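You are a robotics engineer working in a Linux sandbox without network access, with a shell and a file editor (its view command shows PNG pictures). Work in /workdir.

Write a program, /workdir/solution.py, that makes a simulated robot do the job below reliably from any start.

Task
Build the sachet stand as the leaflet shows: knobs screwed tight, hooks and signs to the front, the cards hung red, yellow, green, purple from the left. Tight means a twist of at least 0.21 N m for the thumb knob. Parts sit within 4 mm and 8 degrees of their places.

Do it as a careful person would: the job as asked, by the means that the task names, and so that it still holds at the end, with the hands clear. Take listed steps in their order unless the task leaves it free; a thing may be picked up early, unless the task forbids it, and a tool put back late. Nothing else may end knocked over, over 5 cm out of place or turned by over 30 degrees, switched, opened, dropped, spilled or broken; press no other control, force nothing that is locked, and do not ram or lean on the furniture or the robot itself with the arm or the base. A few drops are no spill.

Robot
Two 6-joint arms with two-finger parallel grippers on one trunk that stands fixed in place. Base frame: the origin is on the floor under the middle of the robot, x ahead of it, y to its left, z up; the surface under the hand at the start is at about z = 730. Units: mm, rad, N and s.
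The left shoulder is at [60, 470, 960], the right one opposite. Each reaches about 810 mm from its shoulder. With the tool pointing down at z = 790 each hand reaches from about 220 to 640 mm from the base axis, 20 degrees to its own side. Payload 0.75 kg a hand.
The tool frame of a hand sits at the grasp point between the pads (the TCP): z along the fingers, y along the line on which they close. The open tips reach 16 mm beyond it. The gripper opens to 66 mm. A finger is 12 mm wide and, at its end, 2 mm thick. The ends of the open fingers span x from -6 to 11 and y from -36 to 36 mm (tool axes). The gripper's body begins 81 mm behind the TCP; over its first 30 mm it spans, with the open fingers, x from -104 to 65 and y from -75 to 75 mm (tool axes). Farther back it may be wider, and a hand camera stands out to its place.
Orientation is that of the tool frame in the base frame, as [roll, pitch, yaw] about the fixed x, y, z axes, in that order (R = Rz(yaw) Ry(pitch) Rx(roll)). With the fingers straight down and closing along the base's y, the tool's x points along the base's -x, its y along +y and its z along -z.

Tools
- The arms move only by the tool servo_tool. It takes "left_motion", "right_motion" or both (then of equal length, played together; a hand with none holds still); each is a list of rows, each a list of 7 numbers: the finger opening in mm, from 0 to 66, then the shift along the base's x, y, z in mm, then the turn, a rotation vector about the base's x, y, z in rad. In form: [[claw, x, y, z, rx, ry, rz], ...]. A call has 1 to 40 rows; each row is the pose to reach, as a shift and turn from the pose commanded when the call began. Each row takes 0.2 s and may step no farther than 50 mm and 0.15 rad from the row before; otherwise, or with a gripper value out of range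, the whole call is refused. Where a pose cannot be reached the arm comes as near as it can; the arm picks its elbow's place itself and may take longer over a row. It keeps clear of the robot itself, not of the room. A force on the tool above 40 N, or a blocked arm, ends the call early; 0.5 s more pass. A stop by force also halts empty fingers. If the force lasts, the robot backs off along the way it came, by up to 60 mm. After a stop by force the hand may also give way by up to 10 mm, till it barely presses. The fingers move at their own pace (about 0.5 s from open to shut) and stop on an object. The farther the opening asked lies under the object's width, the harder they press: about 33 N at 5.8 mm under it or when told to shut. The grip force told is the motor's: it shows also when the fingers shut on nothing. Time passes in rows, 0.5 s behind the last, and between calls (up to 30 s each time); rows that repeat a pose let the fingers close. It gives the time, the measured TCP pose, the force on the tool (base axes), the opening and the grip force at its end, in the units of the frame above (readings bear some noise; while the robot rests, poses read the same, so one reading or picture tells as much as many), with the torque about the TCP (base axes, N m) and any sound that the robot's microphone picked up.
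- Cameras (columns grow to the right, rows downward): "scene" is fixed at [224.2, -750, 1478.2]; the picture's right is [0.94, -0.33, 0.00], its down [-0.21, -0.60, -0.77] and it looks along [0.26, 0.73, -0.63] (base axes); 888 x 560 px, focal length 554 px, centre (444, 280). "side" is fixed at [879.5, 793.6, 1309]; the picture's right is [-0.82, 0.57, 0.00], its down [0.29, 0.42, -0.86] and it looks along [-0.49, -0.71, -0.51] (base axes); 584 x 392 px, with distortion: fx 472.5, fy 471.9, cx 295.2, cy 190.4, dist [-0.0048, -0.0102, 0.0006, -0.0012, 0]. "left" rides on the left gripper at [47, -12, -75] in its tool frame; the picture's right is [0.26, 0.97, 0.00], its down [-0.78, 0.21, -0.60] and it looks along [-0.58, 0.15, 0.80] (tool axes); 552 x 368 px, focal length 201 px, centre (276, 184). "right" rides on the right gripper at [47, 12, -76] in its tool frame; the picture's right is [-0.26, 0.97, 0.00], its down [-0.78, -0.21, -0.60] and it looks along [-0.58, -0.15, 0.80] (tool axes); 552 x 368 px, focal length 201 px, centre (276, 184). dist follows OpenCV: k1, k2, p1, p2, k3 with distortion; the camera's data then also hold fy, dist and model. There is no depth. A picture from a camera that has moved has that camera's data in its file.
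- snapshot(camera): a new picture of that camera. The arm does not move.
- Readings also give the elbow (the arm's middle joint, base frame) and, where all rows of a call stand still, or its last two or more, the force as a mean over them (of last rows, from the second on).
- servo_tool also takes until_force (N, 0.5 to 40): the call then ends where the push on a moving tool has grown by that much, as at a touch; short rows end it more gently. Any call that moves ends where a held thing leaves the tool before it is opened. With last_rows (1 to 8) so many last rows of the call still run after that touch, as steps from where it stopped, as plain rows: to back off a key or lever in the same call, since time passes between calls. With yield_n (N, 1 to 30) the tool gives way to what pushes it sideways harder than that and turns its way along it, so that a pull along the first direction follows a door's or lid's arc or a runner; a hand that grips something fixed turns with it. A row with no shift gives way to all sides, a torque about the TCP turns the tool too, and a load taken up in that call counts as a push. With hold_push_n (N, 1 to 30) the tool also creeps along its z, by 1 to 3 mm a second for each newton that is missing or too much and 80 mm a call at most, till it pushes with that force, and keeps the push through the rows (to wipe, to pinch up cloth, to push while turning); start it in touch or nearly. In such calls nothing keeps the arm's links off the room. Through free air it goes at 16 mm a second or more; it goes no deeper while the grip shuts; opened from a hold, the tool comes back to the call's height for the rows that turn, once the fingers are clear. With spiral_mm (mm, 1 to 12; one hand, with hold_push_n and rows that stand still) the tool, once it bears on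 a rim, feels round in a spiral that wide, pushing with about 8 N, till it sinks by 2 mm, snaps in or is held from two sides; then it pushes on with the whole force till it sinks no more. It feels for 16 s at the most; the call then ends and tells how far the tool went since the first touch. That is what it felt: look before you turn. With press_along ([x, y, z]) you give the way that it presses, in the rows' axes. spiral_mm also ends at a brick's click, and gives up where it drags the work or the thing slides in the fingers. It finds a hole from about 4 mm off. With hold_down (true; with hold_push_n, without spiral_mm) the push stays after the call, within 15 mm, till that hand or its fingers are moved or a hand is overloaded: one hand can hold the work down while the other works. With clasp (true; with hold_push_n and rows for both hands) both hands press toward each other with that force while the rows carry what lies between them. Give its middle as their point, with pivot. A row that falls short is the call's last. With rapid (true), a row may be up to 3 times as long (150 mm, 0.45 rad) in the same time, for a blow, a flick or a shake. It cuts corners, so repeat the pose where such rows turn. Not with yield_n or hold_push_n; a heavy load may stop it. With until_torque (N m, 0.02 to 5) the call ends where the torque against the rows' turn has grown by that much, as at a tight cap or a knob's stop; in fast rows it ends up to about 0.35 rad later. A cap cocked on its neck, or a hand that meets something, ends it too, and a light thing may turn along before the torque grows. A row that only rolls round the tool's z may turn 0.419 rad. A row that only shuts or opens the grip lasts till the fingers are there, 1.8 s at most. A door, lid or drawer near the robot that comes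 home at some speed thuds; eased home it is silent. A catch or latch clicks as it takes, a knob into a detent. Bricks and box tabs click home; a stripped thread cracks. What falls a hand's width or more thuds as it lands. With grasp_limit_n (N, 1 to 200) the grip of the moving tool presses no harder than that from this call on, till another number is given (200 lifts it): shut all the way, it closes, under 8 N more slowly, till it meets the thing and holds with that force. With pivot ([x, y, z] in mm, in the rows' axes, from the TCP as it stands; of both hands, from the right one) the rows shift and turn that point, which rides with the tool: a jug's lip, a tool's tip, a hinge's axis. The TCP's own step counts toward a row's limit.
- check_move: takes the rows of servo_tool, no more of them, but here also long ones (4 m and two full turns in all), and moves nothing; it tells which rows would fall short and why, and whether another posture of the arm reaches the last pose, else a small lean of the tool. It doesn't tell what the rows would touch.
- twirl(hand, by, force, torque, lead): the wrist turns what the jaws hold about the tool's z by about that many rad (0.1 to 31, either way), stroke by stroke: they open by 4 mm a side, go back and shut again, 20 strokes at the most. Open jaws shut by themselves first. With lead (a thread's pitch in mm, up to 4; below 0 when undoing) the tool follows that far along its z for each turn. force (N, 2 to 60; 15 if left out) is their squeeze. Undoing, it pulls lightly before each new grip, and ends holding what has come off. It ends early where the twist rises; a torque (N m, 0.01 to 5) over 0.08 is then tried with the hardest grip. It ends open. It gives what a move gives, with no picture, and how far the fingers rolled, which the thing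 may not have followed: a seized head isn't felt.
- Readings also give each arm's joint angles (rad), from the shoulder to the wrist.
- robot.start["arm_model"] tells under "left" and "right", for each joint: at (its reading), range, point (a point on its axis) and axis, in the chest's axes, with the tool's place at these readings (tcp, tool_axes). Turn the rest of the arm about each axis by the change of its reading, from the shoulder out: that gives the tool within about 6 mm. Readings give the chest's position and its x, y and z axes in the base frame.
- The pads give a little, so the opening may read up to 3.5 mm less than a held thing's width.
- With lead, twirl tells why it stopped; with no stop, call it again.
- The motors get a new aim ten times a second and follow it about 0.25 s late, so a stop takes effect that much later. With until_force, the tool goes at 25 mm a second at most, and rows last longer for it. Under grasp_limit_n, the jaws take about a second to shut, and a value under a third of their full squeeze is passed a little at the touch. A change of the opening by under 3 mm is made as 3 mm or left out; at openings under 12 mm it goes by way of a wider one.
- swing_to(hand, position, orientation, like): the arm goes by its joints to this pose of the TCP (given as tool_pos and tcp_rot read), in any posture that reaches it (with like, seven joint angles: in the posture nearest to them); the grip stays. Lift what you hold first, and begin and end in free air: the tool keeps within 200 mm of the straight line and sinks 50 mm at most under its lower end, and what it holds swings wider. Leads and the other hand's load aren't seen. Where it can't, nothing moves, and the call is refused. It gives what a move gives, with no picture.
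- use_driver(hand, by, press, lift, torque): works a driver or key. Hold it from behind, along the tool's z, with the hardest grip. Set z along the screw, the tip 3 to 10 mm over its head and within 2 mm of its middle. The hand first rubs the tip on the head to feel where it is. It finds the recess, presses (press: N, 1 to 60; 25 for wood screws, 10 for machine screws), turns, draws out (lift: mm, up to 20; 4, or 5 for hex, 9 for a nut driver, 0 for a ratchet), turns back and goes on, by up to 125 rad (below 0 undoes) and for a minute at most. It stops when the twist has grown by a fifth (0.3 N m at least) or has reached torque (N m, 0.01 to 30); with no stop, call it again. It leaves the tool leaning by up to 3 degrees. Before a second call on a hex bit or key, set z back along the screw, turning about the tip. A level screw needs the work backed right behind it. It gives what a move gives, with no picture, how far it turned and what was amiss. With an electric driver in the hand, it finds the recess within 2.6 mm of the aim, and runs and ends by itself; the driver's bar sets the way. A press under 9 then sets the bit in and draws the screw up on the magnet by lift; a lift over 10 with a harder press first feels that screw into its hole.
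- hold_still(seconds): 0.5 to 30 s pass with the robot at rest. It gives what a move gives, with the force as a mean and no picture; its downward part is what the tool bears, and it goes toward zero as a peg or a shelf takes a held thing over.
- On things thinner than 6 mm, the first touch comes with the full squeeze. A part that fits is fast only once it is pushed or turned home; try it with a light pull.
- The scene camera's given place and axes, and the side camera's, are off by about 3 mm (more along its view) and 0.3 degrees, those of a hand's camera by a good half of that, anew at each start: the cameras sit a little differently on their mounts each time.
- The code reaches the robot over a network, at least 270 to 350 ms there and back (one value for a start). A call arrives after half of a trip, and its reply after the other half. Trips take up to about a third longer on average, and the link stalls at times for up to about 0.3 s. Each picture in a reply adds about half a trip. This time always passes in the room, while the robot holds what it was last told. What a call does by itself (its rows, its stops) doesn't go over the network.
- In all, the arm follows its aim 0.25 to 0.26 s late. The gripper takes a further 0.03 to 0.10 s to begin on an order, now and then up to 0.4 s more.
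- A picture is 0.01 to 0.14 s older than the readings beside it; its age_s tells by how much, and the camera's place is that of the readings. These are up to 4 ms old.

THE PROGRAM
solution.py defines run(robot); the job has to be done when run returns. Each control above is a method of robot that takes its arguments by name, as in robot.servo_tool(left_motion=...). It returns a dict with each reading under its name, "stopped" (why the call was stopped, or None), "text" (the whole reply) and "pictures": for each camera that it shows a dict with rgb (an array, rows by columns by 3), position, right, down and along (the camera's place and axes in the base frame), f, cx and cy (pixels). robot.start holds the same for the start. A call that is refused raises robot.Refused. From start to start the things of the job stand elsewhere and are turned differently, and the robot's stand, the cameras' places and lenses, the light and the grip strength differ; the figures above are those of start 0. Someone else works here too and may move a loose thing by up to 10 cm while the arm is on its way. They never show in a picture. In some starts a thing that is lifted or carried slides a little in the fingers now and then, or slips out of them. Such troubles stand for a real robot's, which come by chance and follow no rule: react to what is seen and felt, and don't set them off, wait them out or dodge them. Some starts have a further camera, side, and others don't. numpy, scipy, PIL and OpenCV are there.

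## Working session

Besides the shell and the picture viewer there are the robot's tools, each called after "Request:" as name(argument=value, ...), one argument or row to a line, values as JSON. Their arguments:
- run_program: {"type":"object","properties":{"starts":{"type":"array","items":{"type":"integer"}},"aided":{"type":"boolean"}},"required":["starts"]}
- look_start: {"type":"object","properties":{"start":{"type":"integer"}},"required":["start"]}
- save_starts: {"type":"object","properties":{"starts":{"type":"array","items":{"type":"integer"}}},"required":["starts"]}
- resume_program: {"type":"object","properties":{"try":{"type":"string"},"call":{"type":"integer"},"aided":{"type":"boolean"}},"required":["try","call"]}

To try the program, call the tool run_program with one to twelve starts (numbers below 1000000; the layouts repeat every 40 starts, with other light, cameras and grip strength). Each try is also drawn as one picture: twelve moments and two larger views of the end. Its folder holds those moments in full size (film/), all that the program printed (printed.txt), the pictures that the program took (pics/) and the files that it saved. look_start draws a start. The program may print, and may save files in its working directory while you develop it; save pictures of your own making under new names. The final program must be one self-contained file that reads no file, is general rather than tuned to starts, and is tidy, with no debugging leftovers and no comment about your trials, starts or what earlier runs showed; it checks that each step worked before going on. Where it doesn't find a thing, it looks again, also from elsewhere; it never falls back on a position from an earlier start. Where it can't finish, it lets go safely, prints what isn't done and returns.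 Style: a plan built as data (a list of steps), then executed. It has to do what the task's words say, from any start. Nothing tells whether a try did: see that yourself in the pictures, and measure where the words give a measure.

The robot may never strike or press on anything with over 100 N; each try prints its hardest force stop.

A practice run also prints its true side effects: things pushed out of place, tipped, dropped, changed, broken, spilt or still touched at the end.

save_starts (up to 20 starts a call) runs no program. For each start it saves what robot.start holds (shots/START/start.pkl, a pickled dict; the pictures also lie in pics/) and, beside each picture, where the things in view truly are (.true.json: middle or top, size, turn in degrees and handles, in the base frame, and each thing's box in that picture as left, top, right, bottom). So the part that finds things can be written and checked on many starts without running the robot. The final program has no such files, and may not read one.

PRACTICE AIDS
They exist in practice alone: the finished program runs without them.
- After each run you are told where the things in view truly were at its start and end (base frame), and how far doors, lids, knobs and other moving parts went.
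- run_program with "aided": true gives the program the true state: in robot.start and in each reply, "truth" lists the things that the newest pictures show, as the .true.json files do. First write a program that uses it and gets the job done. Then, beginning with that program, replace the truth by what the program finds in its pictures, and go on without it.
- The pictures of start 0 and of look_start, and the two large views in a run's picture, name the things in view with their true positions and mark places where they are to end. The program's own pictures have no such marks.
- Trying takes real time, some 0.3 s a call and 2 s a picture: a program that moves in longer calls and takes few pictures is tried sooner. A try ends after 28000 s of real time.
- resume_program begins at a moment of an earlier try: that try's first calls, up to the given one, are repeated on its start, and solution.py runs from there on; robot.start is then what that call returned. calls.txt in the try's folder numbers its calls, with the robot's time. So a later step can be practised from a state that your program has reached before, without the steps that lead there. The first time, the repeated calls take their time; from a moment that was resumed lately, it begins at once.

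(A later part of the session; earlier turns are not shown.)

```bash
cd /workdir && cat src/h_cell.py src/j_hands.py
```

```text
# ---------------------------------------------------------------- moving and looking

class Trouble(Exception):
    """A step did not go as it should."""


def tolerance(across, along, tilt, spin=None, axis=Z):
    """A matrix that scales a misfit to one: mm across and along an axis, degrees away from it and about it."""
    lengthwise = np.outer(unit(axis), unit(axis))
    crosswise, out = np.eye(3) - lengthwise, np.zeros((6, 6))
    out[:3, :3] = crosswise / across + lengthwise / along
    out[3:, 3:] = crosswise / rad(tilt) + lengthwise / rad(tilt if spin is None else spin)
    return out


def between(A, B, share, point=(0, 0, 0)):
    """A pose on the way from A to B, along which a point that rides with them goes straight."""
    R = turn(share * difference(A, B)[1]) @ A[:3, :3]
    return pose((1 - share) * apply(A, point) + share * apply(B, point) - R @ np.asarray(point, float), R)


class Cell:
    """The robot, and the estimate of it and of the things around it."""

    def __init__(self, robot):
        self.robot, self.estimate = robot, Estimate()
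        self.arms = {hand: Arm(hand, self.estimate, robot.start) for hand in HANDS}
        self.grey, self.fixed = {}, boxes_from([((150, 1200), (-1500, 1500), (TABLE - 60, TABLE))])
        self.random = np.random.default_rng(1)
        for camera, data in robot.start["pictures"].items():
            self.grey[camera] = grey_level(data["rgb"])
            if camera in HANDS:
                self.calibrate(self.arms[camera], data)
            else:
                self.estimate.put(camera, None, camera_pose(data), spread(2.5, 0.25, 4.5))

    def calibrate(self, arm, data):
        """Finds where a hand's camera sits from the outline of that hand's fingers."""
        self.estimate.put(arm.hand, arm.tool, inv(arm.command) @ camera_pose(data), spread(1.6, 0.2, 2.3))
        self.estimate.put("fingers", arm.tool, np.eye(4), spread(0.15, 0.05), fingers_shape(arm.gap))
        fit = self.estimate.fit(Picture(arm.hand, data, self.grey[arm.hand]), ["fingers"])
        if fit.share > 0.6:
            self.estimate.accept(fit)
        self.estimate.frames["fingers"].shape = None

    def pose(self, name):
        return self.estimate.pose(name)

    def things(self):
        return [name for name, frame in self.estimate.frames.items() if frame.shape and frame.shown]

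    # ------------------------------------------------------------ commands

    def call(self, control, **arguments):
        reply = getattr(self.robot, control)(**arguments)
        for arm in self.arms.values():
            arm.read(reply)
        return reply

    def send(self, hand, commands, **options):
        """Plays joint commands, one a row; steps that are too long for a row are divided. Tells why it stopped early."""
        arm, poses = self.arms[hand], []
        for q in commands:
            last, T = poses[-1] if poses else arm.command, forward(hand, q)
            shift, swing = difference(last, T)
            count = int(max(norm(shift) / 48, norm(swing) / 0.145)) + 1
            poses += [between(last, T, (i + 1) / count) for i in range(count)]
        for first in range(0, len(poses), 40):
            part = poses[first:first + 40]
            rows = [[float(v) for v in np.r_[(arm.opening, *difference(arm.command, T))]] for T in part]
            reply = self.call("servo_tool", **{hand + "_motion": rows}, **options)
            arm.command = part[-1]
            if reply["stopped"]:
                self.lose_step(hand)
                return reply["stopped"]
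        return None

    def lose_step(self, hand):
        """After a call that moved the command by itself, takes it to lie where the arm rests."""
        arm = self.arms[hand]
        arm.doubt_sag(1.0)
        arm.command, arm.in_step = forward(hand, arm.q), False

    def regain_step(self, hand):
        """Sets the command anew as a whole pose, the one that holds the arm where it is."""
        arm = self.arms[hand]
        sag = arm.lead(arm.q) - arm.friction[:, 0]
        T = forward(hand, arm.q + sag)
        try:
            self.call("swing_to", hand=hand, position=T[:3, 3].tolist(), like=np.insert(arm.q, 2, 0).tolist(),
                      orientation=Rotation.from_matrix(T[:3, :3]).as_euler("xyz").tolist())
        except self.robot.Refused:
            return
        arm.command, arm.in_step = T, True
        arm.doubt_sag(0)

    def follow(self, hand, path):
        """Moves the readings along a path through free air, then eases the command so that the joints do not creep."""
        arm = self.arms[hand]
        before, (commands, way) = arm.q, arm.commands(path)
        stopped = self.send(hand, [*commands, commands[-1], commands[-1], path[-1] + arm.lead(path[-1])])
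        if stopped:
            raise Trouble(f"the {hand} arm was stopped: {stopped}")
        arm.learn(before, commands[-1], way)

    def urge(self, hand, path, extra=0.0):
        """Follows a path as far as what the tool touches allows; the extra is added to the commands and stays."""
        commands = list(np.array(self.arms[hand].commands(path)[0]) + extra)
        return self.send(hand, commands + commands[-1:])

    def rest(self, hand, rows=1, **options):
        """Commands the arm to where it is, so that it presses on nothing; the fingers go to their opening."""
        arm = self.arms[hand]
        return self.send(hand, [arm.q + arm.lead(arm.q)] * rows, **options)

    def fingers(self, hand, opening, **options):
        arm = self.arms[hand]
        arm.opening = opening
        self.call("servo_tool", **{hand + "_motion": [[float(opening), 0, 0, 0, 0, 0, 0]] * 2}, **options)
        return arm.gap

    def line(self, hand, T, pace=12.0, point=(0, 0, 0)):
        """Readings along the straight way to a true pose, pace mm apart."""
        arm = self.arms[hand]
        now = arm.true_pose()
        count = int(max(norm(apply(T, point) - apply(now, point)) / pace, norm(difference(now, T)[1]) / (0.006 * pace))) + 1
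        path = [arm.solve(between(now, T, (i + 1) / count, point)) for i in range(count)]
        if min(map(joint_room, path)) < -0.02 or np.abs(np.diff([arm.q, *path], axis=0)).max() > 0.6:
            raise Trouble(f"the {hand} arm cannot go straight there")
        return path

    def slide(self, hand, T, pace=12.0, point=(0, 0, 0)):
        self.follow(hand, self.line(hand, T, pace, point))

    def settle(self, hand, T, within, point=(0, 0, 0), tries=5):
        """Nudges the tool toward a close pose until its misfit is within the tolerance; gives the misfit that is left."""
        arm = self.arms[hand]
        for attempt in range(tries + 1):
            q, misfit = arm.fewest_joints(T, point, within)
            if misfit < 1 or attempt == tries or np.array_equal(q, arm.q):
                return misfit
            count = int(np.abs(q - arm.q).max() / rad(2.5)) + 1
            self.follow(hand, np.linspace(arm.q, q, count + 1)[1:])

    # ------------------------------------------------------------ keeping clear

    def obstacles(self, hand, ignore=()):
        other = self.arms[OTHER[hand]]
        skip = {*ignore, self.arms[hand].held, other.held}
        parts = [placed(self.pose(n), SHAPES[n].boxes) for n in self.things() if n not in skip]
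        return np.concatenate([TRUNK, self.fixed, *parts, *([] if other.hand in skip else [other.boxes(other.q, other.gap)])])

    def clearance(self, hand, path, obstacles, gap=None):
        """The least distance from the obstacles at each point of a path."""
        arm = self.arms[hand]
        boxes = np.concatenate([arm.boxes(q, arm.gap if gap is None else gap) for q in path])
        return separation(boxes, obstacles).reshape(len(path), -1).min(1)

    def joint_line(self, hand, a, b, pace):
        sweep = np.abs(b - a) @ [600, 600, 450, 200, 200, 120]
        return np.linspace(a, b, int(sweep / pace) + 2)

    def route(self, hand, goal, margin=22.0):
        """Corners of a way in joint space that keeps its distance, less so near ends that lie closer than that."""
        arm, obstacles = self.arms[hand], self.obstacles(hand)
        ends = np.array([arm.q, goal])
        tips, room = np.array([arm.pose_at(q)[:3, 3] for q in ends]), self.clearance(hand, ends, obstacles)

        def clear(a, b):
            path = self.joint_line(hand, a, b, 25)
            away = norm(np.array([forward(hand, q)[:3, 3] for q in path])[:, None] - tips, axis=2)
            needed = np.minimum((room - 2 + 0.2 * np.maximum(away - 15, 0)).min(1), margin)
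            return bool(np.all(self.clearance(hand, path, obstacles) >= needed))

        def exits(q):
            T, out = arm.pose_at(q), [q]
            inward = unit((shoulder(hand) - T[:3, 3]) * [1, 1, 0])
            for size in (50, 110, 200, 300):
                for way in (Z, -T[:3, 2], unit(Z + inward), inward, *unit(self.random.normal(size=(2, 3)) + Z + inward)):
                    via = arm.solve(shifted(T, size * way))
                    if joint_room(via) > 0.02 and np.abs(via - q).max() < 2 and clear(q, via):
                        out.append(via)
            return out

        if clear(*ends):
            return [goal]
        pairs = [(a, b) for a in exits(arm.q) for b in exits(goal)]
        pairs.sort(key=lambda p: sum(len(self.joint_line(hand, *leg, 10)) for leg in zip((arm.q, *p), (*p, goal))))
        for a, b in pairs[1:120]:
            if clear(a, b):
                return [a, b, goal]
        raise Trouble(f"no clear way for the {hand} arm")

    def travel(self, hand, T, pace=40.0):
        """Takes the tool to a true pose by a clear way."""
        arm = self.arms[hand]
        goal = arm.solve(T)
        if joint_room(goal) < 0:
            raise Trouble(f"the {hand} arm does not reach there")
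        if not arm.in_step and self.clearance(hand, [arm.q], self.obstacles(hand))[0] > 20:
            self.regain_step(hand)
        path = [arm.q]
        for corner in self.route(hand, goal):
            a, b = path[-1], corner
            if np.abs(b - a).max() > 1e-6:
                dense = np.array([forward(hand, q) for q in np.linspace(a, b, 9)])
                steps = np.array([list(map(norm, difference(A, B))) for A, B in zip(dense, dense[1:])]).sum(0)
                count = int(1.25 * max(steps[0] / pace, steps[1] / (0.0033 * pace))) + 1
                share = np.linspace(0, 1, count + 1)[1:]
                path += list(a + np.outer(share - 0.12 * np.sin(2 * np.pi * share), b - a))
        self.follow(hand, path[1:] or [goal])

    # ------------------------------------------------------------ pictures

    def snap(self, camera):
        return self.picture(camera, self.robot.snapshot(camera=camera)["pictures"][camera])

    def picture(self, camera, data):
        """Wraps a camera's data, with the arms blocked out."""
        picture, eye = Picture(camera, data, self.grey[camera]), inv(self.pose(camera))
        for hand, arm in self.arms.items():
            if hand == camera:
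                hulls = [apply(arm.true_pose(), (np.array(h) + [0, arm.gap / 2, 0]) * [1, s, 1]) for h in FINGER_OUTLINES for s in (-1, 1)]
            else:
                boxes = arm.boxes(arm.q, arm.gap)[:len(gripper_boxes(0)) + 3]
                boxes[:, 4] += 2
                hulls = corners(boxes)
            for hull in hulls:
                points = apply(eye, hull)
                if hand == camera or points[:, 2].min() > 10:
                    pixels = np.clip(picture.project(points), -9e3, 9e3).astype(np.int32)
                    cv2.fillConvexPoly(picture.blocked, cv2.convexHull(pixels), 1)
        picture.blocked = cv2.dilate(picture.blocked, np.ones((7, 7), np.uint8))
        return picture

    def look(self, camera, names, picture=None, least=0.45):
        """Fits the named things to a picture; those that it bears out correct the estimate. Gives the fit."""
        picture = picture or self.snap(camera)
        first = fit = self.estimate.fit(picture, names)
        for _ in range(2):
            good = [n for n in fit.counts if fit.counts[n] >= 5 and fit.support[n] >= least]
            if len(good) == sum(count >= 5 for count in fit.counts.values()) or not good:
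                break
            fit = self.estimate.fit(picture, good)
        if good:
            self.estimate.accept(fit)
        return Fit(fit.step, fit.shrink, fit.surprise, {**first.support, **fit.support}, {**first.counts, **fit.counts})


# ---------------------------------------------------------------- taking hold and letting go

PAD = np.array([2.5, 0, 5.0])


def grip_at(point, closing, approach):
    """The tool's pose in a thing's frame, with the middle of the pads at that point."""
    y, z = unit(closing), unit(approach)
    R = np.c_[np.cross(y, z), y, z]
    return pose(point - R @ PAD, R)


def backed(T, distance):
    return T @ pose((0, 0, -distance))


class Hands(Cell):
    def near(self, name, radius=260):
        """The things around one thing, itself first."""
        middle = self.pose(name)[:3, 3]
        return [name] + [n for n in self.things() if n != name and norm(self.pose(n)[:2, 3] - middle[:2]) < radius]

    def reach_for(self, hand, name, grip, opening, back=40):
        """Brings the open fingers round a thing."""
        arm = self.arms[hand]
        arm.opening = opening
        self.travel(hand, backed(self.pose(name) @ grip, back + 15))
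        self.look(hand, self.near(name))
        self.slide(hand, backed(self.pose(name) @ grip, back - 15))
        self.look(hand, self.near(name))
        self.settle(hand, backed(self.pose(name) @ grip, back - 15), tolerance(2, 5, 2, axis=arm.true_pose()[:3, 2]), PAD, 2)
        self.slide(hand, self.pose(name) @ grip, 8)
        self.settle(hand, self.pose(name) @ grip, tolerance(1.3, 1.5, 2, axis=arm.true_pose()[:3, 2]), PAD, 3)

    def park(self, hand):
        """Takes a hand out of the other's way."""
        T = leaning((260, -400 * SIDE[hand], 1060))
        if norm(self.arms[hand].true_pose()[:3, 3] - T[:3, 3]) > 60:
            self.travel(hand, T)

    def strain(self, hand, T, gap, obstacles):
        """How ill a tool pose suits an arm; infinite where the arm cannot take it."""
        q = self.arms[hand].solve(T)
        if joint_room(q) < 0.04:
            return np.inf
        room = self.clearance(hand, [q], obstacles, gap)[0]
        if room < 3:
            return np.inf
        return 40 * max(0.3 - joint_room(q), 0) + 25 * max(0.95 - q[2], 0) + 10 * max(0.45 - q[4], 0) + 0.6 * max(14 - room, 0)

    def take(self, hand, name, grip, opening, width):
        """Closes the fingers on a thing; from then on it rides with the tool, flat between the pads."""
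        arm, estimate = self.arms[hand], self.estimate
        self.reach_for(hand, name, grip, opening)
        self.fingers(hand, 0)
        if not width - 3.6 < arm.gap < width + 2.5:
            raise Trouble(f"the fingers did not close on the {name}")
        estimate.attach(name, arm.tool)
        arm.held = name
        self.align_with_pads(hand, grip)

    def align_with_pads(self, hand, grip):
        arm, estimate = self.arms[hand], self.estimate
        name, pads = arm.held, pose(PAD)
        estimate.loosen(name, [0.5, 3, 0.5, rad(5), rad(1.2), rad(5)], grip @ pads)
        for _ in range(2):
            off = inv(pads) @ estimate.relative(name, arm.tool) @ grip @ pads
            A = np.zeros((6, len(estimate.P)))
            A[:, estimate.frames[name].columns] = adjoint(inv(grip @ pads))
            estimate.observe(A[1::2], -np.r_[off[:3, 3], rotvec(off[:3, :3])][1::2], [0.25, rad(0.7), rad(0.7)])

    def tool_for(self, hand, T):
        """The tool's pose at which the held thing has this pose."""
        arm = self.arms[hand]
        return T @ inv(self.estimate.relative(arm.held, arm.tool))
```

```bash
cd /workdir && cat src/k_foot.py src/l_seat.py src/z_job.py
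```

```text
# ---------------------------------------------------------------- bringing the foot within reach

GYRATION, STRIDE, SOCKET_GRIP = 155.0, 25.0, 34.0
LEANS = np.array([[0, 0], [1, 0], [-1, 0], [0, 1], [0, -1]]) * np.sin(rad(22))
HOLDS = [(hand, np.array(socket, float), lean) for hand in HANDS for socket in SOCKETS for lean in LEANS]


def turned(vectors, yaw):
    c, s = np.cos(yaw), np.sin(yaw)
    return np.stack([c * vectors[..., 0] - s * vectors[..., 1], s * vectors[..., 0] + c * vectors[..., 1]], -1)


def dragged(states, sockets, shifts):
    """Where the foot (x, y, yaw) gets to when one of its sockets is pulled over the table like a pin."""
    lever = turned(sockets, states[:, 2])
    swing = (lever[:, 0] * shifts[:, 1] - lever[:, 1] * shifts[:, 0]) / (GYRATION ** 2 + (lever ** 2).sum(1))
    return np.c_[states[:, :2] + lever + shifts - turned(lever, swing), wrap(states[:, 2] + swing)]


def room_on_table(states, outlines):
    """The distance from the foot to the nearest of some rectangles, each given by its four corners."""
    own = states[:, None, :2] + turned(rectangle(0, 0, 304, 124)[None], states[:, None, 2])
    room = np.full(len(states), np.inf)
    for outline in outlines:
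        sides = np.broadcast_to(unit(np.diff(outline[:3], axis=0)), (len(states), 2, 2))
        axes = np.concatenate([sides, unit(np.diff(own[:, :3], axis=1))], 1).transpose(0, 2, 1)
        a, b = own @ axes, outline @ axes
        room = np.minimum(room, np.maximum(a.min(1) - b.max(1), b.min(1) - a.max(1)).max(1))
    return room


def drag_plan(start, held, toll, graspable, arrived):
    """The cheapest row of (hold, foot state) to a good place; changes of grip and tight spots cost extra."""
    sockets = np.array([HOLDS[h][1] for h in range(len(HOLDS))])
    strides = STRIDE * ring(0, 0, 1, 12)
    seen = np.zeros((len(HOLDS), 90, 90, 90), bool)
    waiting = {}

    def queue(cost, states, hold, parents):
        waiting.setdefault(cost, []).append(np.c_[states, hold, parents])

    for hold in range(len(HOLDS)):
        queue(0 if hold == held else 8, start[None], [hold], [-1])
    reached, regripped = np.zeros((0, 5)), np.zeros(seen.shape[1:], bool)
    while waiting:
        cost = min(waiting)
        nodes = np.vstack(waiting.pop(cost))
        cells = np.floor(nodes[:, :3] / [15, 15, rad(4)]).astype(int) % 90
        keys, index = np.unique(np.ravel_multi_index((nodes[:, 3].astype(int), *cells.T), seen.shape), return_index=True)
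        index = index[~seen.ravel()[keys]]
        index = index[graspable(nodes[index, :3], nodes[index, 3].astype(int))]
        tolls = toll(nodes[index, :3])
        index, tolls = index[tolls >= 0], tolls[tolls >= 0]
        nodes, cells, numbers = nodes[index], cells[index], len(reached) + np.arange(len(index))
        hold = nodes[:, 3].astype(int)
        seen[(hold, *cells.T)] = True
        reached = np.vstack([reached, nodes])
        misfit = arrived(nodes[:, :3])
        if len(nodes) and misfit.min() < 1:
            path, number = [], numbers[misfit.argmin()]
            while number >= 0:
                path.insert(0, (int(reached[number, 3]), reached[number, :3]))
                number = int(reached[number, 4])
            return path
        for extra in set(tolls):
            each = np.repeat(np.flatnonzero(tolls == extra), len(strides))
            moved = dragged(nodes[each, :3], sockets[hold[each]], np.resize(strides, (len(each), 2)))
            queue(cost + 1 + extra, moved, hold[each], numbers[each])
        fresh = np.flatnonzero(~regripped[tuple(cells.T)])
        regripped[tuple(cells.T)] = True
        for other in range(len(HOLDS) if len(fresh) else 0):
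            queue(cost + 8 + bool(HOLDS[other][2].any()), nodes[fresh, :3], np.full(len(fresh), other), numbers[fresh])
    return None


class FootWork(Hands):
    def foot_state(self):
        T = self.pose("foot")
        return np.array([T[0, 3], T[1, 3], yaw_of(T)])

    def outlines(self):
        """What the foot must not run into on the table."""
        lying = [n for n in self.things() if "tray" in n or n != "foot" and self.estimate.frames[n].parent is None]
        return [corners(placed(self.pose(n), SHAPES[n].boxes[:1]))[0, [0, 4, 6, 2], :2] for n in lying]

    def awkwardness(self, states):
        """How ill a place suits the stand: it should face the robot, near the table's edge, each stud in a hand's reach."""
        studs = states[:, None, :2] + turned(np.array(SOCKETS, float)[None], states[:, None, 2])
        reach = np.min([norm(studs - shoulder(hand)[:2], axis=2) for hand in HANDS], 0).max(1)
        yaw = wrap(states[:, 2] + np.pi / 2)
        overhang = self.edge + 152 * np.abs(np.sin(yaw)) + 62 * np.cos(yaw) - states[:, 0]
        cost = (states[:, 0] - self.edge) + 0.4 * np.abs(states[:, 1]) + 2 * np.abs(deg(yaw)) + 4 * np.maximum(reach - 540, 0)
        return cost + 4 * np.maximum(overhang, 0) + 4 * np.maximum(6 - room_on_table(states, self.outlines()), 0)

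    def least_awkwardness(self):
        x, y, yaw = np.meshgrid(self.edge + np.arange(64, 130, 6), np.arange(-300, 200, 5), rad(np.arange(-114, -65, 3)))
        return self.awkwardness(np.c_[x.ravel(), y.ravel(), yaw.ravel()]).min()

    def socket_grips(self, hold):
        _, socket, lean = HOLDS[hold]
        approach = np.r_[lean, -np.sqrt(1 - lean @ lean)]
        return [grip_at(np.r_[socket, SOCKET_GRIP], closing, approach) for closing in (X, -X, Y, -Y) if closing @ approach == 0]

    def plan_drag(self, enough, barred, held):
        start, outlines = self.foot_state(), self.outlines()
        least = min(-8.0, room_on_table(start[None], outlines)[0] - 0.5)
        back = max(start[0] + 152 * abs(np.cos(start[2])) + 62 * abs(np.sin(start[2])) + 1, self.fixed[1, 0, 0] - self.fixed[1, 4, 0] - 10)
        tall = np.array([self.pose(n)[:2, 3] for n in self.things() if "card" in n or "post" in n])
        shoulders, sockets, leans = (np.array(v) for v in zip(*[(shoulder(h), s, lean) for h, s, lean in HOLDS]))

        def toll(states):
            depth, room = 152 * np.abs(np.cos(states[:, 2])) + 62 * np.abs(np.sin(states[:, 2])), room_on_table(states, outlines)
            inside = (states[:, 0] > np.minimum(self.edge + 40 + 0.2 * depth, start[0] - 1)) & (states[:, 0] + depth < back)
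            return np.where(inside & (room > least), np.array([14, 5, 1, 0])[np.digitize(room, [-3, 3, 10])], -1)

        def graspable(states, hold):
            point, lean = states[:, :2] + turned(sockets[hold], states[:, 2]), turned(leans[hold], states[:, 2])
            clear = norm((point - 95 * lean)[:, None] - tall, axis=2).min(1, initial=999) > 95
            clear &= point[:, 0] > TRUNK_FRONT + 62 + 55 * norm(lean, axis=1) + 200 * np.maximum(lean[:, 0], 0)
            for bad, state in barred:
                clear &= (hold != bad) | (norm(states[:, :2] - state[:2], axis=1) + 150 * np.abs(wrap(states[:, 2] - state[2])) > 22)
            return clear & (norm(point - 205 * lean - shoulders[hold, :2], axis=1) < 570)

        return drag_plan(start, held, toll, graspable, lambda states: self.awkwardness(states) / enough)

    def stroke(self, hand, grip, states):
        """Readings that carry a gripped socket through as many of these foot states as the arm can."""
        arm, obstacles, path = self.arms[hand], self.obstacles(hand, ["foot", OTHER[hand]]), []
        for x, y, yaw in states:
            q = arm.solve(flat(x, y, TABLE, yaw) @ grip)
            if joint_room(q) < 0.03 or path and np.abs(q - path[-1]).max() > 0.7 or self.clearance(hand, [q], obstacles, 46)[0] < 9:
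                break
            path.append(q)
        return path

    def leave_socket(self, hand):
        self.rest(hand)
        self.fingers(hand, 52)
        self.slide(hand, backed(self.arms[hand].true_pose(), 45))

    def bring_foot(self):
        """Drags the heavy foot by its sockets to the station, a short way at a time."""
        enough, hold, grip, barred = self.least_awkwardness() + 22, None, None, []
        for attempt in range(60):
            plan = self.plan_drag(enough + attempt / 2, barred, hold)
            if plan is None:
                raise Trouble("there is no way to bring the foot within reach")
            while len(plan) > 1 and plan[0][0] != plan[1][0]:
                plan.pop(0)
            states = [state for _, state in takewhile(lambda node: node[0] == plan[0][0], plan)]
            if hold is not None and (len(plan) == 1 or plan[0][0] != hold or len(self.stroke(HOLDS[hold][0], grip, states)) < 2):
                self.leave_socket(HOLDS[hold][0])
                self.look(HOLDS[hold][0], ["foot"])
                hold = None
            if len(plan) == 1:
                return
            hand, socket, _ = HOLDS[plan[0][0]]
            if hold is None:
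                grip = max(self.socket_grips(plan[0][0]), key=lambda g: self.stroke_merit(hand, g, states))
                feasible = len(self.stroke(hand, grip, states))
                if feasible < min(3, len(states)):
                    barred.append((plan[0][0], states[feasible]))
                    continue
                self.park(OTHER[hand])
                self.reach_for(hand, "foot", grip, 52)
                self.fingers(hand, 0)
                hold = plan[0][0]
            if self.pull(hand, socket, grip, states[:min(6, len(self.stroke(hand, grip, states)))]) < 8:
                barred.append((hold, states[1]))
        raise Trouble("the foot did not get within reach")

    def stroke_merit(self, hand, grip, states):
        path = self.stroke(hand, grip, states)
        return len(path) - 0.1 * max((abs(q[5]) for q in path), default=0)

    def pull(self, hand, socket, grip, states):
        """The foot holds the arm back, so the arm aims a little beyond; a stop by force only ends the stroke early."""
        arm, start = self.arms[hand], apply(self.arms[hand].true_pose(), PAD)
        poses = [flat(x, y, TABLE, yaw) @ grip for x, y, yaw in states]
        poses.append(shifted(poses[-1], 9 * unit(poses[-1][:3, 3] - poses[-2][:3, 3])))
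        self.urge(hand, [arm.solve(between(a, b, share)) for a, b in zip(poses, poses[1:]) for share in (0.5, 1)])
        pad = apply(arm.true_pose(), PAD)
        yaw = states[np.argmin([norm(apply(T, PAD) - pad) for T in poses[:-1]])][2]
        self.estimate.put("foot", None, flat(*(pad[:2] - turned(socket, yaw)), TABLE, yaw), spread(0.5, 0.05, 0.1))
        self.estimate.loosen("foot", spread(5, 0, 0, 6), pose((*socket, 0)))
        self.look(hand, ["foot"])
        self.look("scene", ["foot"])
        return norm(pad - start)


# ---------------------------------------------------------------- putting a held part into its seat

@dataclass
class Seat:
    """Where a part belongs on another, and how it finds its way in. Vectors are in the part's axes.

    The part comes down tilted so that its leading corner enters first, a little inside the hole. It is then rubbed
    toward that corner of the hole and from side to side until it drops in.
    """
    on: str
    place: np.ndarray
    depth: float
    corner: tuple = (0, 0, 0)
    tilt: tuple = (0, 0)
    inset: tuple = (0, 0)
    slide: tuple = (0, 0)
    rub: tuple = (3, 3)
    press: float = 4.0
    force: float = 7.0
    aim: float = 0.8

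    def approach(self, height, tilted=1.0, inset=1.0):
        """The part's pose against the seat with its leading corner at that height above the rim."""
        toward = np.sign(self.corner[:2])
        R = turn(tilted * rad([-self.tilt[1] * toward[1], self.tilt[0] * toward[0], 0]))
        return self.place @ pose(np.r_[-inset * toward * self.inset, self.depth + height] + self.corner - R @ self.corner, R)


class Seating(FootWork):
    def held_point(self, hand, point):
        arm = self.arms[hand]
        return apply(self.estimate.relative(arm.held, arm.tool), point)

    def offset(self, name, seat):
        """How far a part's leading corner is from its place, in the part's axes."""
        return apply(inv(seat.place) @ self.estimate.relative(name, seat.on), seat.corner) - seat.corner

    def swayed(self, hand, q, point, shift):
        """Readings at which the wrist alone has moved a point of the tool sideways."""
        J = jacobian(hand, q, apply(forward(hand, q), point))[[0, 1, 5], 3:] * [[1], [1], [60]]
        return q + np.r_[0, 0, 0, np.linalg.solve(J.T @ J + 400 * np.eye(3), J.T @ np.r_[shift[:2], 0])]

    def feel_in(self, hand, seat, rounds=2.5):
        """Lands the part on the rim and rubs it about."""
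        arm, frame, point = self.arms[hand], self.pose(seat.on), self.held_point(hand, seat.corner)
        axes, start = (frame @ seat.place)[:3, :2], self.offset(arm.held, seat)[2] - seat.depth
        drop = lambda height: arm.solve(self.tool_for(hand, frame @ seat.approach(height)))
        path = [arm.q + drop(height) - drop(start) for height in np.linspace(start, min(start - 2, -1.5), 4)[1:]]
        landed = path[-1]
        path += [landed] * 2
        for share in np.linspace(0, 1, int(8 * rounds) + 1)[1:]:
            angle = 2 * np.pi * rounds * share
            shift = np.sign(seat.corner[:2]) * seat.slide * share + np.sqrt(share) * np.multiply(seat.rub, [np.cos(angle), np.sin(angle)])
            path.append(self.swayed(hand, landed, point, axes @ shift))
        force = np.r_[0, 0, 0, 0.4, np.linspace(0.8, 1.2, len(path) - 4)] * seat.press
        self.urge(hand, path, np.outer(force, arm.pressing(point, -Z)))

    def push_home(self, hand, seat, way, force):
        """Stands the part upright about its corner and pushes it down by that much."""
        arm, frame, point = self.arms[hand], self.pose(seat.on), self.held_point(hand, seat.corner)
        now, count = self.pose(arm.held), int(way / 4) + 3
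        upright = pose(R=(frame @ seat.place)[:3, :3])
        upright = shifted(upright, apply(now, seat.corner) - apply(upright, seat.corner))
        poses = [shifted(between(now, upright, min((i + 1) / 3, 1), seat.corner), -Z * way * (i + 1) / count) for i in range(count)]
        path = [arm.solve(self.tool_for(hand, T)) for T in poses]
        path += [self.swayed(hand, path[-1], point, shift) for shift in ring(0, 0, 1.5, 5)] + path[-1:]
        forces = np.minimum(np.linspace(seat.press, 2 * force, len(path)), force)
        self.urge(hand, path, np.outer(forces, arm.pressing(point, -Z)))

    def watch(self, hand, names, cameras=("scene", "side")):
        """Looks at a held part and its surroundings, with the hand's camera and with the fixed ones."""
        arm = self.arms[hand]
        self.estimate.loosen(arm.held, [0.6, 0.1, 0.6, rad(0.15), rad(1.2), rad(0.15)], inv(self.estimate.relative(arm.held, arm.tool)) @ pose(PAD))
        fit = self.look(hand, [arm.held, *names])
        for camera in cameras:
            if camera in self.grey:
                self.look(camera, [arm.held, *names])
        return fit

    def hover(self, hand, seat, height, error=(0, 0)):
        """Holds the part just above the rim, as well aimed as the joints allow."""
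        arm = self.arms[hand]
        for cameras in (("scene", "side"), (), ()):
            self.watch(hand, [seat.on], cameras)
            goal = self.tool_for(hand, self.pose(seat.on) @ seat.approach(height) @ pose((*error, 0)))
            point, within = self.held_point(hand, seat.corner), tolerance(seat.aim, 2.5, 0.9)
            if arm.fewest_joints(goal, point, within)[1] < 1.4:
                return
            self.settle(hand, goal, within, point, 3)

    def sunk(self, hand, seat):
        return seat.depth - self.offset(self.arms[hand].held, seat)[2]

    def lift(self, hand, height, snug=0.0):
        """Raises the held part; while it is still snug in a seat, in short pulls, so that it does not wedge."""
        arm, point = self.arms[hand], self.held_point(hand, (0, 0, 0))
        start = apply(arm.true_pose(), point)[2]
        for _ in range(int(snug / 12) + 6):
            risen = apply(arm.true_pose(), point)[2] - start
            if risen > height - 3:
                return self.rest(hand)
            way = min(height - risen, 12 if risen < snug else 60)
            path = self.line(hand, shifted(arm.true_pose(), way * Z), 4 if risen < snug else 9)
            if risen < snug:
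                path = [self.swayed(hand, q, point, shift) for q, shift in zip(path + path[-1:], np.r_[ring(0, 0, 1, len(path)), [[0, 0]]])]
            self.urge(hand, path, arm.pressing(point, 1.5 * Z * (risen < snug)))
        self.rest(hand)
        raise Trouble(f"the {arm.held} is stuck")

    def insert(self, hand, seat):
        """Puts the held part into its seat, or lifts it out and tries again."""
        self.travel(hand, self.tool_for(hand, self.pose(seat.on) @ seat.approach(20)))
        for attempt in range(6):
            self.hover(hand, seat, 5)
            self.feel_in(hand, seat)
            before = 0.5
            while self.sunk(hand, seat) > before + 3:
                before = self.sunk(hand, seat)
                self.push_home(hand, seat, np.clip(seat.depth - before, 1, 16), seat.force)
                if self.sunk(hand, seat) > seat.depth - 2.5:
                    self.rest(hand)
                    return
            self.lift(hand, self.sunk(hand, seat) + 9, self.sunk(hand, seat))
        raise Trouble(f"the {self.arms[hand].held} does not go in")

    def let_go(self, hand, on, opening, back=35):
        arm = self.arms[hand]
        self.fingers(hand, opening)
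        self.estimate.attach(arm.held, on)
        self.estimate.loosen(arm.held, spread(1, 1.5))
        arm.held = None
        self.slide(hand, backed(arm.true_pose(), back), 9)


class Job(Seating):
    pass
```

```bash
cd /workdir && cat build.py L dev/hooks.py dev/x2.py dev/x6.py dev/dry.py dev/core.py; ls runs | tail -5
```

```text
"""python3 build.py            -> final solution.py
   python3 build.py dev/x.py   -> solution.py with the dev hooks and that experiment appended"""
import sys,glob
src=''.join(open(f).read() for f in sorted(glob.glob('/workdir/src/[a-z]_*.py')))
if len(sys.argv)>1: src+='\n\n'+open('/workdir/dev/hooks.py').read()+''.join('\n\n'+open(f).read() for f in sys.argv[1:] if f!='-')
compile(src,'solution.py','exec'); open('/workdir/solution.py','w').write(src); print(len(src.split('\n')),'lines')
#!/bin/bash
d=$(ls -d /workdir/runs/* | tail -${2:-1} | head -1); echo $d; tail -${1:-60} $d/log.txt | cut -c1-230; tail -5 $d/printed.txt
# ======== dev hooks
import pickle,time,os,json,sys
np.set_printoptions(precision=2,suppress=True,linewidth=200)
CALLS=[0]; T0=time.time(); LOG=[]; CLOCK=[0]; TRUTH={}; SAVE=[True]
class Spy:
    def __init__(s,r): s._r=r; s.start=r.start; s.Refused=r.Refused; s._truth(r.start)
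    def _truth(s,r):
        t2={}
        for t in r.get('truth') or []: t2.setdefault(t['name'],[]).append(t)
        TRUTH.update(t2)
    def __getattr__(s,n):
        def f(**k):
            CALLS[0]+=1; r=getattr(s._r,n)(**k); CLOCK[0]=r.get('clock',CLOCK[0]); s._truth(r)
            odd=[l for l in r['text'].split('\n') if not l.startswith(('left_','right_','left joints','right joints','clock','chest','taken','picture','truth','stops so far')) and l.strip()]
            if n!='snapshot' and (r['stopped'] or odd): say('  <%s> %s'%(n,(r['stopped'] or ' / '.join(odd)).replace('; the commanded pose is now the measured one','').replace('stopped in row','row')[:200]),*[o[-42:] for o in odd if 'first touch' in o])
            return r
        return f
def say(*a): print('[%d %.0f]'%(CALLS[0],CLOCK[0]),*a,flush=True,**({'file':open('log.txt','a')} if SAVE[0] else {}))
def short(n): return n.replace(' card','').replace('left tray','LT').replace('right tray','RT').replace('hook ','h').replace('post ','p').replace('knob ','k')
def overlay(E,pic,names,step=None,k=2,gain=1.3):
    im=np.clip(255*(pic.rgb[:,:,::-1]/255.)**(1/gain),0,255).astype('uint8'); im=cv2.resize(im,None,fx=k,fy=k,interpolation=cv2.INTER_CUBIC)
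    eye=inv(E.pose(pic.name,step))
    for n in names:
        s=E.sighting(pic,n,step)
        for (u,v),o in zip(pic.project(apply(eye@E.pose(n,step),s.points)),s.outline):
            cv2.circle(im,(int(round(((u+.5)*k-.5)*16)),int(round(((v+.5)*k-.5)*16))),int(8*min(k,1.6)),(0,255,0) if o else (0,255,255),-1,cv2.LINE_AA,4)
    return im
def dump(cell,name,**extra):
    robot,cell.robot=cell.robot,None
    shapes={n:f.shape for n,f in cell.estimate.frames.items()}
    for f in cell.estimate.frames.values(): f.shape=bool(f.shape)
    frames=cell.estimate.frames; cell.estimate.frames={n:dict(f.__dict__) for n,f in frames.items()}
    d=dict(cell={k:v for k,v in cell.__dict__.items() if k not in('arms','estimate')},P=cell.estimate.P,frames=cell.estimate.frames,arms={h:{k:v for k,v in a.__dict__.items() if k!='estimate'} for h,a in cell.arms.items()},calls=CALLS[0],**extra)
    pickle.dump(d,open(name,'wb'))
    cell.estimate.frames=frames; cell.robot=robot
    for n,f in frames.items(): f.shape=shapes[n]
def load(name,robot=None,cls=None):
    d=pickle.load(open(name,'rb')); cls=cls or globals().get('Job',Cell); c=cls.__new__(cls); c.__dict__.update(d['cell']); c.robot=robot; E=c.estimate=Estimate(); E.P=d['P']
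    E.frames={n:Frame(**{**f,'shape':SHAPES[n] if f['shape'] else None}) for n,f in d['frames'].items()}; c.arms={}
    for h,v in d['arms'].items():
        a=c.arms[h]=Arm.__new__(Arm); a.__dict__.update(v); a.estimate=E; E.arms[a.tool]=a
    CALLS[0]=d['calls']; c.extra=d; return c
_look,_picture=Cell.look,Cell.picture
def picture_(s,camera,data):
    p=_picture(s,camera,data); p.data={k:v for k,v in data.items()}; p.call=CALLS[0]; return p
def look_(s,camera,names,picture=None,**k):
    picture=picture or s.snap(camera); t=time.process_time(); tag='%04d_%s'%(picture.call,camera)
    if SAVE[0]:
        os.makedirs('o',exist_ok=True)
        while os.path.exists(f'o/{tag}.jpg'): tag+='x'
        dump(s,f'o/{tag}.pkl',data={k:v for k,v in picture.data.items() if k!='rgb'},names=list(names),camera=camera,call=picture.call)
    fit=_look(s,camera,names,picture,**k)
    say('  look',camera,'z%.1f'%fit.surprise,' '.join('%s:%d/%d'%(short(n),100*fit.support[n],fit.counts[n]) for n in fit.counts if fit.counts[n]>4),'(%.1fs)'%(time.process_time()-t))
    if SAVE[0]: cv2.imwrite(f'o/{tag}.jpg',overlay(s.estimate,picture,names),[1,88])
    return fit
Cell.look,Cell.picture=look_,picture_
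def show(T): return '(%.1f %.1f %.1f | %.1f %.1f %.1f)'%(*T[:3,3],*Rotation.from_matrix(T[:3,:3]).as_euler('xyz',degrees=True))
def from_truth(cell):
    E=cell.estimate; T=TRUTH; put=lambda n,p,b,s: E.put(n,p,b,s,SHAPES[n])
    fl=lambda t,z=TABLE: flat(*t['centre'][:2],z,rad(t['yaw']))
    put('foot',None,fl(T['sachet stand foot'][0]),spread(1,.05,.1,.6))
    P=T['square post']; L=flat(*np.mean([p['centre'][:2] for p in P],0),TABLE,rad(P[0]['yaw']))
    put('left tray',None,L,spread(1,.05,.1,.6)); put('right tray',None,fl(T['spice header'][0]),spread(1,.05,.1,.6))
    for i,x in ((1,-35),(2,35)): put(f'post {i}','left tray',pose((x,0,8)),spread(.4,.5,.1,1))
    for i in range(4): put(f'hook {i+1}','left tray',pose((-30+48*i,-155,22),Rx(rad(3))),spread(.4,1.5,.4,2))
    for i,t in enumerate(T['thumb knob']): put(f'knob {i+1}','left tray',inv(L)@fl(t,TABLE+8),spread(1,.1,.1,2))
    t=T['cross bar'][0]; put('bar','left tray',inv(L)@fl(t,t['centre'][2]-7),spread(1,.5,.5,.6))
    put('plate','right tray',pose((0,-90,8)),spread(.4,1,.1,.5)); put('header','right tray',pose((0,0,8)),spread(.4,1,.1,.3))
    for c,x in (('green',-96),('red',-32),('purple',32),('yellow',96)): put(c+' card','right tray',pose((x,125,8)),spread(.5,1,.1,1))
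def st(c,h,t):
    a=c.arms[h]; say(t,show(a.true_pose()),'gap %.1f sq %.0f'%(a.gap,a.squeeze),'F',a.force,'c-q',deg(inverse(h,a.command)-a.q-a.lead(a.q)))
def begin(robot):
    robot=Spy(robot); c=Job(robot); from_truth(c)
    for cam,d in robot.start['pictures'].items():
        c.look(cam,[n for n in c.things() if cam in HANDS or 'hook' not in n],c.picture(cam,d))
    return c
def best_grip(c,h,name,grips,gap):
    a=c.arms[h]; out=[]
    for G in grips:
        q=a.solve(c.pose(name)@G)
        if joint_room(q)>0.1: out.append((min(joint_room(q),.4)+c.clearance(h,[q],c.obstacles(h,[name]),gap)[0]/50-.05*abs(q[5]),G))
    return max(out,key=lambda x:x[0])[1]
def table(c,edge):
    c.edge=edge; back=max(corners(placed(c.pose(n),SHAPES[n].boxes[:1]))[0,:,0].max() for n in ('left tray','right tray'))
    c.fixed=boxes_from([((edge,1200),(-1500,1500),(TABLE-60,TABLE)),((back+40,1200),(-450,350),(TABLE,1020))])
def trace(name,after):
    f=getattr(Job,name)
    def g(s,*a,**k):
        r=f(s,*a,**k); after(s,r,*a,**k); return r
    setattr(Job,name,g)
from itertools import groupby
trace('plan_drag',lambda c,p,*a: say('foot',show(c.pose('foot')),p and [(k,len(list(v))-1) for k,v in groupby(x[0] for x in p)]))
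trace('pull',lambda c,r,hand,socket,grip,states: (say('wanted',states[-1][:2],deg(states[-1][2])), st(c,hand,'pulled')))
def resume(robot,run,tag='end'):
    import glob
    d=glob.glob('/workdir/runs/%03d_*'%run)[0]
    f=(glob.glob(f'{d}/{tag}.pkl')+sorted(glob.glob(f'{d}/o/{tag}_*.pkl')))[0]
    c=load(f,Spy(robot))
    for a in c.arms.values():
        if a.friction.shape[1]==2:
            a.friction, a.friction_doubt = USUAL_FRICTION.copy(), np.array([np.diag(d ** 2) for d in FRICTION_DOUBT]); a.doubt_sag(0 if a.in_step else 1)
    return c
def finish(c,name='end'):
    c.call('hold_still',seconds=.5); dump(c,name+'.pkl'); say('saved',name)
def rel(c,name,to,seat,t=''):
    D=inv(seat)@c.estimate.relative(name,to); C=c.estimate.doubt(name,to); s=np.sqrt(np.diag(C))
    say(t,name,'off',D[:3,3].round(1),deg(rotvec(D[:3,:3])).round(1),'sd',s[:3].round(1),deg(s[3:]).round(1))
def choose(c,h,name,grips,poses,gap,ign=()):
    obs=c.obstacles(h,[name,OTHER[h],*ign]); sc=[k+sum(c.strain(h,P@G,gap,obs) for P in poses) for k,G in grips]
    say('grip scores',np.round(sc,1)); return grips[int(np.argmin(sc))][1]
def leaned(point,closing,leans,w=.1):
    out=[]
    for s in (1,-1):
        for l in leans: out.append((w*abs(l),grip_at(np.array(point,float),s*closing,turn(rad(l)*closing)@-Z)))
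    return out
_follow=Cell.follow
JL=[False]
def follow_(s,hand,path,**k):
    a=s.arms[hand]; q0=a.q.copy(); f0=np.c_[a.lead(path[-1]),a.lead(path[-1],1)-a.lead(path[-1])]; cm=a.commands(path); r=_follow(s,hand,path,**k)
    if SAVE[0]: pickle.dump((hand,q0,path[-1],cm[0][-1],cm[1],a.q,True,a.in_step,len(path)),open('moves.pkl','ab'))
    if JL[0]:
        f=lambda v:' '.join('%5.2f'%x if abs(x)<9.9 else '%5.0f'%x for x in deg(v))
        say('want',f(path[-1]-q0),'| miss',f(a.q-path[-1]),'| ctr',f(f0[:,0]),'| play',f(f0[:,1]))
    return r
Cell.follow=follow_
def sstate(c,h,seat):
    name=c.arms[h].held; C=c.estimate.doubt(name,seat.on,seat.corner)
    f=lambda v:' '.join('%.1f'%x for x in v)
    return '[%s | %s] sd %s Fz %.0f'%(f(c.offset(name,seat)-seat.depth*Z),f(deg(rotvec((inv(seat.place)@c.estimate.relative(name,seat.on))[:3,:3]))),f(np.sqrt(np.diag(C)[:3])),c.arms[h].force[2])
for nm in ('hover','feel_in','push_home'): trace(nm,lambda c,r,h,seat,*a,nm=nm,**k: say(nm,sstate(c,h,seat)))
trace('take',lambda c,r,h,name,*a,**k: st(c,h,'took '+name))
def trial(c,h,seat,off,hover=5):
    if c.sunk(h,seat)>-4: c.lift(h,c.sunk(h,seat)+9,c.sunk(h,seat))
    c.hover(h,seat,hover,off); c.feel_in(h,seat); before=.5
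    while c.sunk(h,seat)>before+3 and c.sunk(h,seat)<seat.depth-2.5:
        before=c.sunk(h,seat); c.push_home(h,seat,np.clip(seat.depth-before,1,16),seat.force)
    say('TRIAL',off,'IN' if c.sunk(h,seat)>seat.depth-2.5 else 'out')
PLATE=Seat('foot',pose((0,HOLDER_Y,8)),10.5,(35,0,0),(3,0),(2.5,0),(6,0),(0,6))
def choose2(c,h,name,grips,places,gap,lift=0):
    obs=c.obstacles(h,[OTHER[h]]); obs2=c.obstacles(h,[OTHER[h],name]); best=[]
    for k,G in grips:
        s=k+c.strain(h,c.pose(name)@G,gap,obs)
        if s<np.inf: best+=[(s+c.strain(h,P@G,gap,obs2)+.5*c.strain(h,shifted(P,lift*Z)@G,gap,obs2),i,G) for i,P in enumerate(places)]
    best.sort(key=lambda b:b[0]); say('grips',[(round(float(b[0]),1),b[1],int(angle_between(b[2][:3,2],-Z)),int(b[2][2,3])) for b in best[:5]]); return best[0][1:]

_urge=Cell.urge
def urge_(s,hand,path,extra=0.0):
    a=s.arms[hand]; T0=a.true_pose(); W=a.pose_at(path[-1]); r=_urge(s,hand,path,extra)
    if JL[0]: say('urge want',difference(T0,W)[0].round(1),'got',difference(T0,a.true_pose())[0].round(1),deg(difference(W,a.true_pose())[1]).round(1),'F',a.force.round())
    return r
Cell.urge=urge_
def run(robot):
    c=resume(robot,26,'0282'); h='left'; a=c.arms[h]
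    seat=Seat('foot',flat(*SOCKETS[1],6,0),44,(10,10,0),(2.5,2.5),(1.5,1.5),(5,5),(2,2))
    grips=[(.03*z,G) for z in (100,) for ax in (X,Y) for k,G in leaned((0,0,z),ax,(-70,70))]
    i,G=choose2(c,h,'post 2',grips,[c.pose('post 2')],36,60)
    c.take(h,'post 2',G,36,20); JL[0]=True; Cell.follow=_follow
    for off in [(-2,0),(0,2),(0,-2),(-2,-2),(2,2)]: trial(c,h,seat,off)
    finish(c)
# kinematic dry run: no physics, no pictures
exec(open('/workdir/dev/core.py').read()); exec(open('/workdir/dev/x2.py').read())
lay=pickle.load(open('/workdir/dev/layouts.pkl','rb'))
class R:
    class Refused(Exception): pass
VERB=[False]; _say=say
def say(*a):
    if VERB[0]: _say(*a)
class Dry(Job):
    def call(s,control,**k): return {'stopped':None,'text':''}
    def follow(s,hand,path,free=True,**k):
        a=s.arms[hand]; s.rows+=len(path)+6; a.q=np.array(path[-1]); a.load=gravity_load(hand,a.q); a.command=forward(hand,a.q)
    urge=lambda s,hand,path,*a: s.follow(hand,path)
    def send(s,*a,**k): return None
    def regain_step(s,hand): s.arms[hand].in_step=True
    def fingers(s,hand,opening,**k):
        a=s.arms[hand]; a.opening=opening; a.gap=opening if opening else 31; return a.gap
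    def look(s,camera,names,*a,**k): return Fit(None,None,0,dict.fromkeys(names,1.0),dict.fromkeys(names,100))
def dry(n,cls=None):
    r=R(); r.start=pickle.load(open(f'/workdir/shots/{n}/start.pkl','rb')); TRUTH.clear(); TRUTH.update(lay[n]['T']); c=(cls or Dry)(r); c.rows=0
    from_truth(c)
    front=min(corners(placed(c.pose(n),SHAPES[n].boxes[:1]))[0,:,0].min() for n in ('left tray','right tray')); table(c,min(front-25,292))
    return c
import glob as _g
exec(compile(''.join(open(f).read() for f in sorted(_g.glob('/workdir/src/[a-z]_*.py')))+'\n'+open('/workdir/dev/hooks.py').read(),'core','exec'))
SAVE[0]=False
def grid(ims,cols,out):
    h=max(i.shape[0] for i in ims); w=max(i.shape[1] for i in ims); M=np.zeros((-(-len(ims)//cols)*h,cols*w,3),np.uint8)
    for k,i in enumerate(ims): M[k//cols*h:k//cols*h+i.shape[0],k%cols*w:k%cols*w+i.shape[1]]=i
    cv2.imwrite(out,M)
def label(im,t): cv2.putText(im,t,(3,14),0,0.5,(0,255,255),1); return im
def rundir(n): return _g.glob('/workdir/runs/%03d_*'%n)[0]
def replay(n,tag):
    d=rundir(n); c=load(_g.glob(f'{d}/o/{tag}*.pkl')[0]); x=c.extra
    f=_g.glob(f"{d}/pics/{x['call']:03d}_{x['camera']}.png")[0]
    data=dict(x['data'],rgb=cv2.imread(f)[:,:,::-1].copy())
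    return c,c.picture(x['camera'],data),x['names']
023_start17
024_start17
025_start17
026_start17
027_start17
```

View /workdir/start0/pics/000_scene.png

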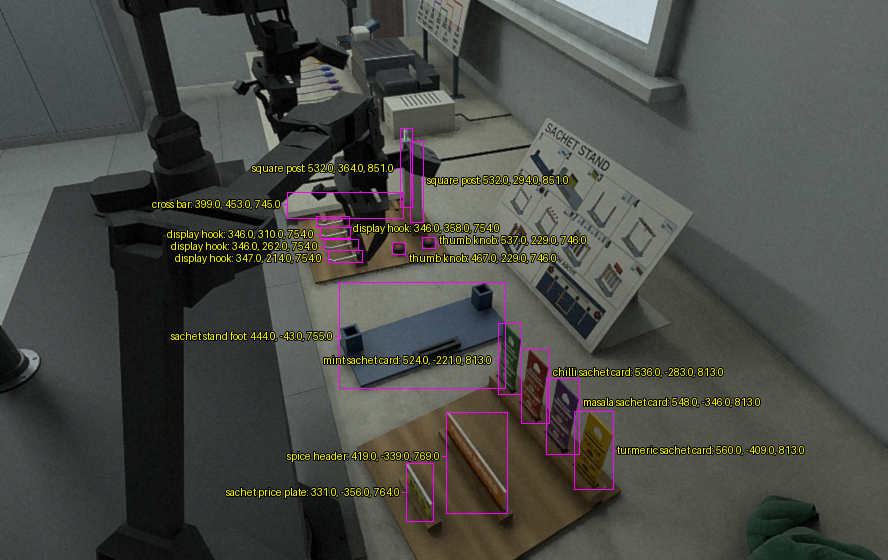

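```bash
cd /workdir && ./L 70 | grep -v "look " | tail -50; ls runs/027_start17 runs/027_start17/film
```

```text
/workdir/runs/027_start17
[282 0] grips [(6.6, 0, 70, 99), (6.6, 0, 70, 104)]
[289 560] took post 2 (365.2 -126.5 838.7 | -179.7 -70.1 -86.2) gap 19.2 sq 33 F [-5.6  9.2  0. ] c-q [ 0.11  0.05  0.01  0.42 -0.14 -0.16]
[290 562] urge want [ 0. -0. 12.] got [ 0.5 -1.   9.4] [-0.1  0.1 -0. ] F [  4.  -5. -13.]
[291 564] urge want [ 0.  0. 12.] got [-0.1 -1.  12.1] [-0.1 -0.  -0.2] F [  5.  -7. -13.]
[292 566] urge want [ 0.  0. 12.] got [ 0.3 -0.8 12.2] [-0.3  0.2 -0. ] F [ 11. -15. -12.]
[293 569] urge want [ 0.  0. 12.] got [-0.3 -0.9 14.9] [-0.5 -0.3 -0.2] F [  8. -12. -12.]
[308 590] hover [-2.5 -1.6 3.0 | -1.6 2.8 1.1] sd 0.8 0.6 1.2 Fz -2
[309 596] urge want [ 2.2 -0.9 -1.6] got [ -1.5   2.  -21.5] [ 1.8  0.4 -0.5] F [-2. -1.  5.]
[309 596] feel_in [-6.3 -1.0 -18.5 | -0.4 3.8 0.7] sd 1.2 1.0 1.8 Fz 5
[310 599] urge want [ -1.1   6.7 -16.9] got [-3.   3.1 -8.2] [-1.1 -0.3 -0.1] F [-5. -1. 18.]
[310 599] push_home [-0.7 -2.7 -25.4 | 0.2 -1.2 -0.1] sd 1.9 1.5 2.5 Fz 18
[311 603] urge want [  0.6  -2.  -15.6] got [  0.7  -2.2 -17.1] [ 0.  -0.1  0.2] F [-4.  2. 17.]
[311 603] push_home [-0.7 -2.3 -42.9 | 0.1 0.0 0.2] sd 2.1 1.7 2.8 Fz 17
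[311 603] TRIAL (-2, 0) IN
[312 605] urge want [ 0. -0. 12.] got [ 0.6 -0.9 13. ] [-0.3 -0.3 -0. ] F [ 12. -17. -14.]
[313 608] urge want [ 0. -0. 12.] got [ 0.3 -1.2 15. ] [-0.5 -0.4 -0. ] F [  9. -10. -14.]
[314 610] urge want [ 0.  0. 12.] got [ 0.1 -1.1 16.1] [-0.6 -0.5 -0.3] F [  7. -12. -11.]
[315 611] urge want [0.  0.  7.6] got [ 0.1 -0.3  5.3] [-0.1 -0.2 -0.1] F [  8. -11. -12.]
[330 632] hover [-0.8 1.3 5.8 | -1.6 3.2 1.4] sd 0.8 0.7 1.3 Fz -2
[331 638] urge want [ 2.  -0.9 -4.1] got [ -2.4  -1.8 -14. ] [ 0.3  0.6 -0.4] F [-1. -4.  8.]
[331 638] feel_in [1.8 0.3 -8.0 | -0.7 2.6 1.1] sd 1.3 1.0 1.9 Fz 8
[332 642] urge want [ -1.3   4.7 -16.8] got [-1.1  2.8 -8.7] [-1.1 -0.   0.2] F [-1.  2. 19.]
[332 642] push_home [5.6 0.4 -15.6 | -0.1 -1.1 0.2] sd 1.9 1.5 2.5 Fz 19
[333 644]   <servo_tool> row 7 (left hand): the force on the tool passed its limit at 40 N (the readings are from after the stop)
[333 644] urge want [  0.1  -1.9 -15.7] got [ 1.1 -0.2 -0.7] [-1.   0.2  0.3] F [0. 4. 2.]
[333 644] push_home [5.7 1.2 -16.4 | -0.3 -1.0 0.3] sd 1.9 1.5 2.6 Fz 2
[333 644] TRIAL (0, 2) out
[334 646] urge want [ 0. -0. 12.] got [0.1 0.4 0.4] [0.8 0.6 0.1] F [  7.  -6. -24.]
[335 648] urge want [ 0. -0. 12.] got [ 0.2 -0.3  0. ] [ 0.9  0.4 -0.1] F [ 12. -12. -23.]
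[336 650] urge want [ 0. -0. 12.] got [ 0.2 -0.2  0.2] [ 1.1  0.4 -0.1] F [  5.  -3. -23.]
[337 652] urge want [ 0. -0. 12.] got [ 0.5 -0.1  0.1] [ 0.8  0.4 -0.3] F [  6.  -5. -22.]
[338 654] urge want [ 0. -0. 12.] got [ 0.1 -0.3  0.9] [ 0.9  0.3 -0.1] F [ 13. -13. -25.]
[339 657] urge want [ 0. -0. 12.] got [ 0.3  0.6 -0.2] [ 1.   0.4 -0.2] F [  7. -10. -24.]
[340 659] urge want [ 0. -0. 12.] got [ 3.  -3.4 28.4] [-1.2 -0.8  0.2] F [  2.   1. -11.]
    if c.sunk(h,seat)>-4: c.lift(h,c.sunk(h,seat)+9,c.sunk(h,seat))
                          ~~~~~~^^^^^^^^^^^^^^^^^^^^^^^^^^^^^^^^^^^
  File "solution.py", line 1567, in lift
    raise Trouble(f"the {arm.held} is stuck")
<run_path>.Trouble: the post 2 is stuck
runs/027_start17:
calls.txt
film
film.png
log.txt
moves.pkl
o
pics
printed.txt
solution.py

runs/027_start17/film:
00_531s.png
01_560s.png
02_560s.png
03_571s.png
04_571s.png
05_603s.png
06_603s.png
07_613s.png
08_613s.png
09_646s.png
10_646s.png
11_660s.png
```

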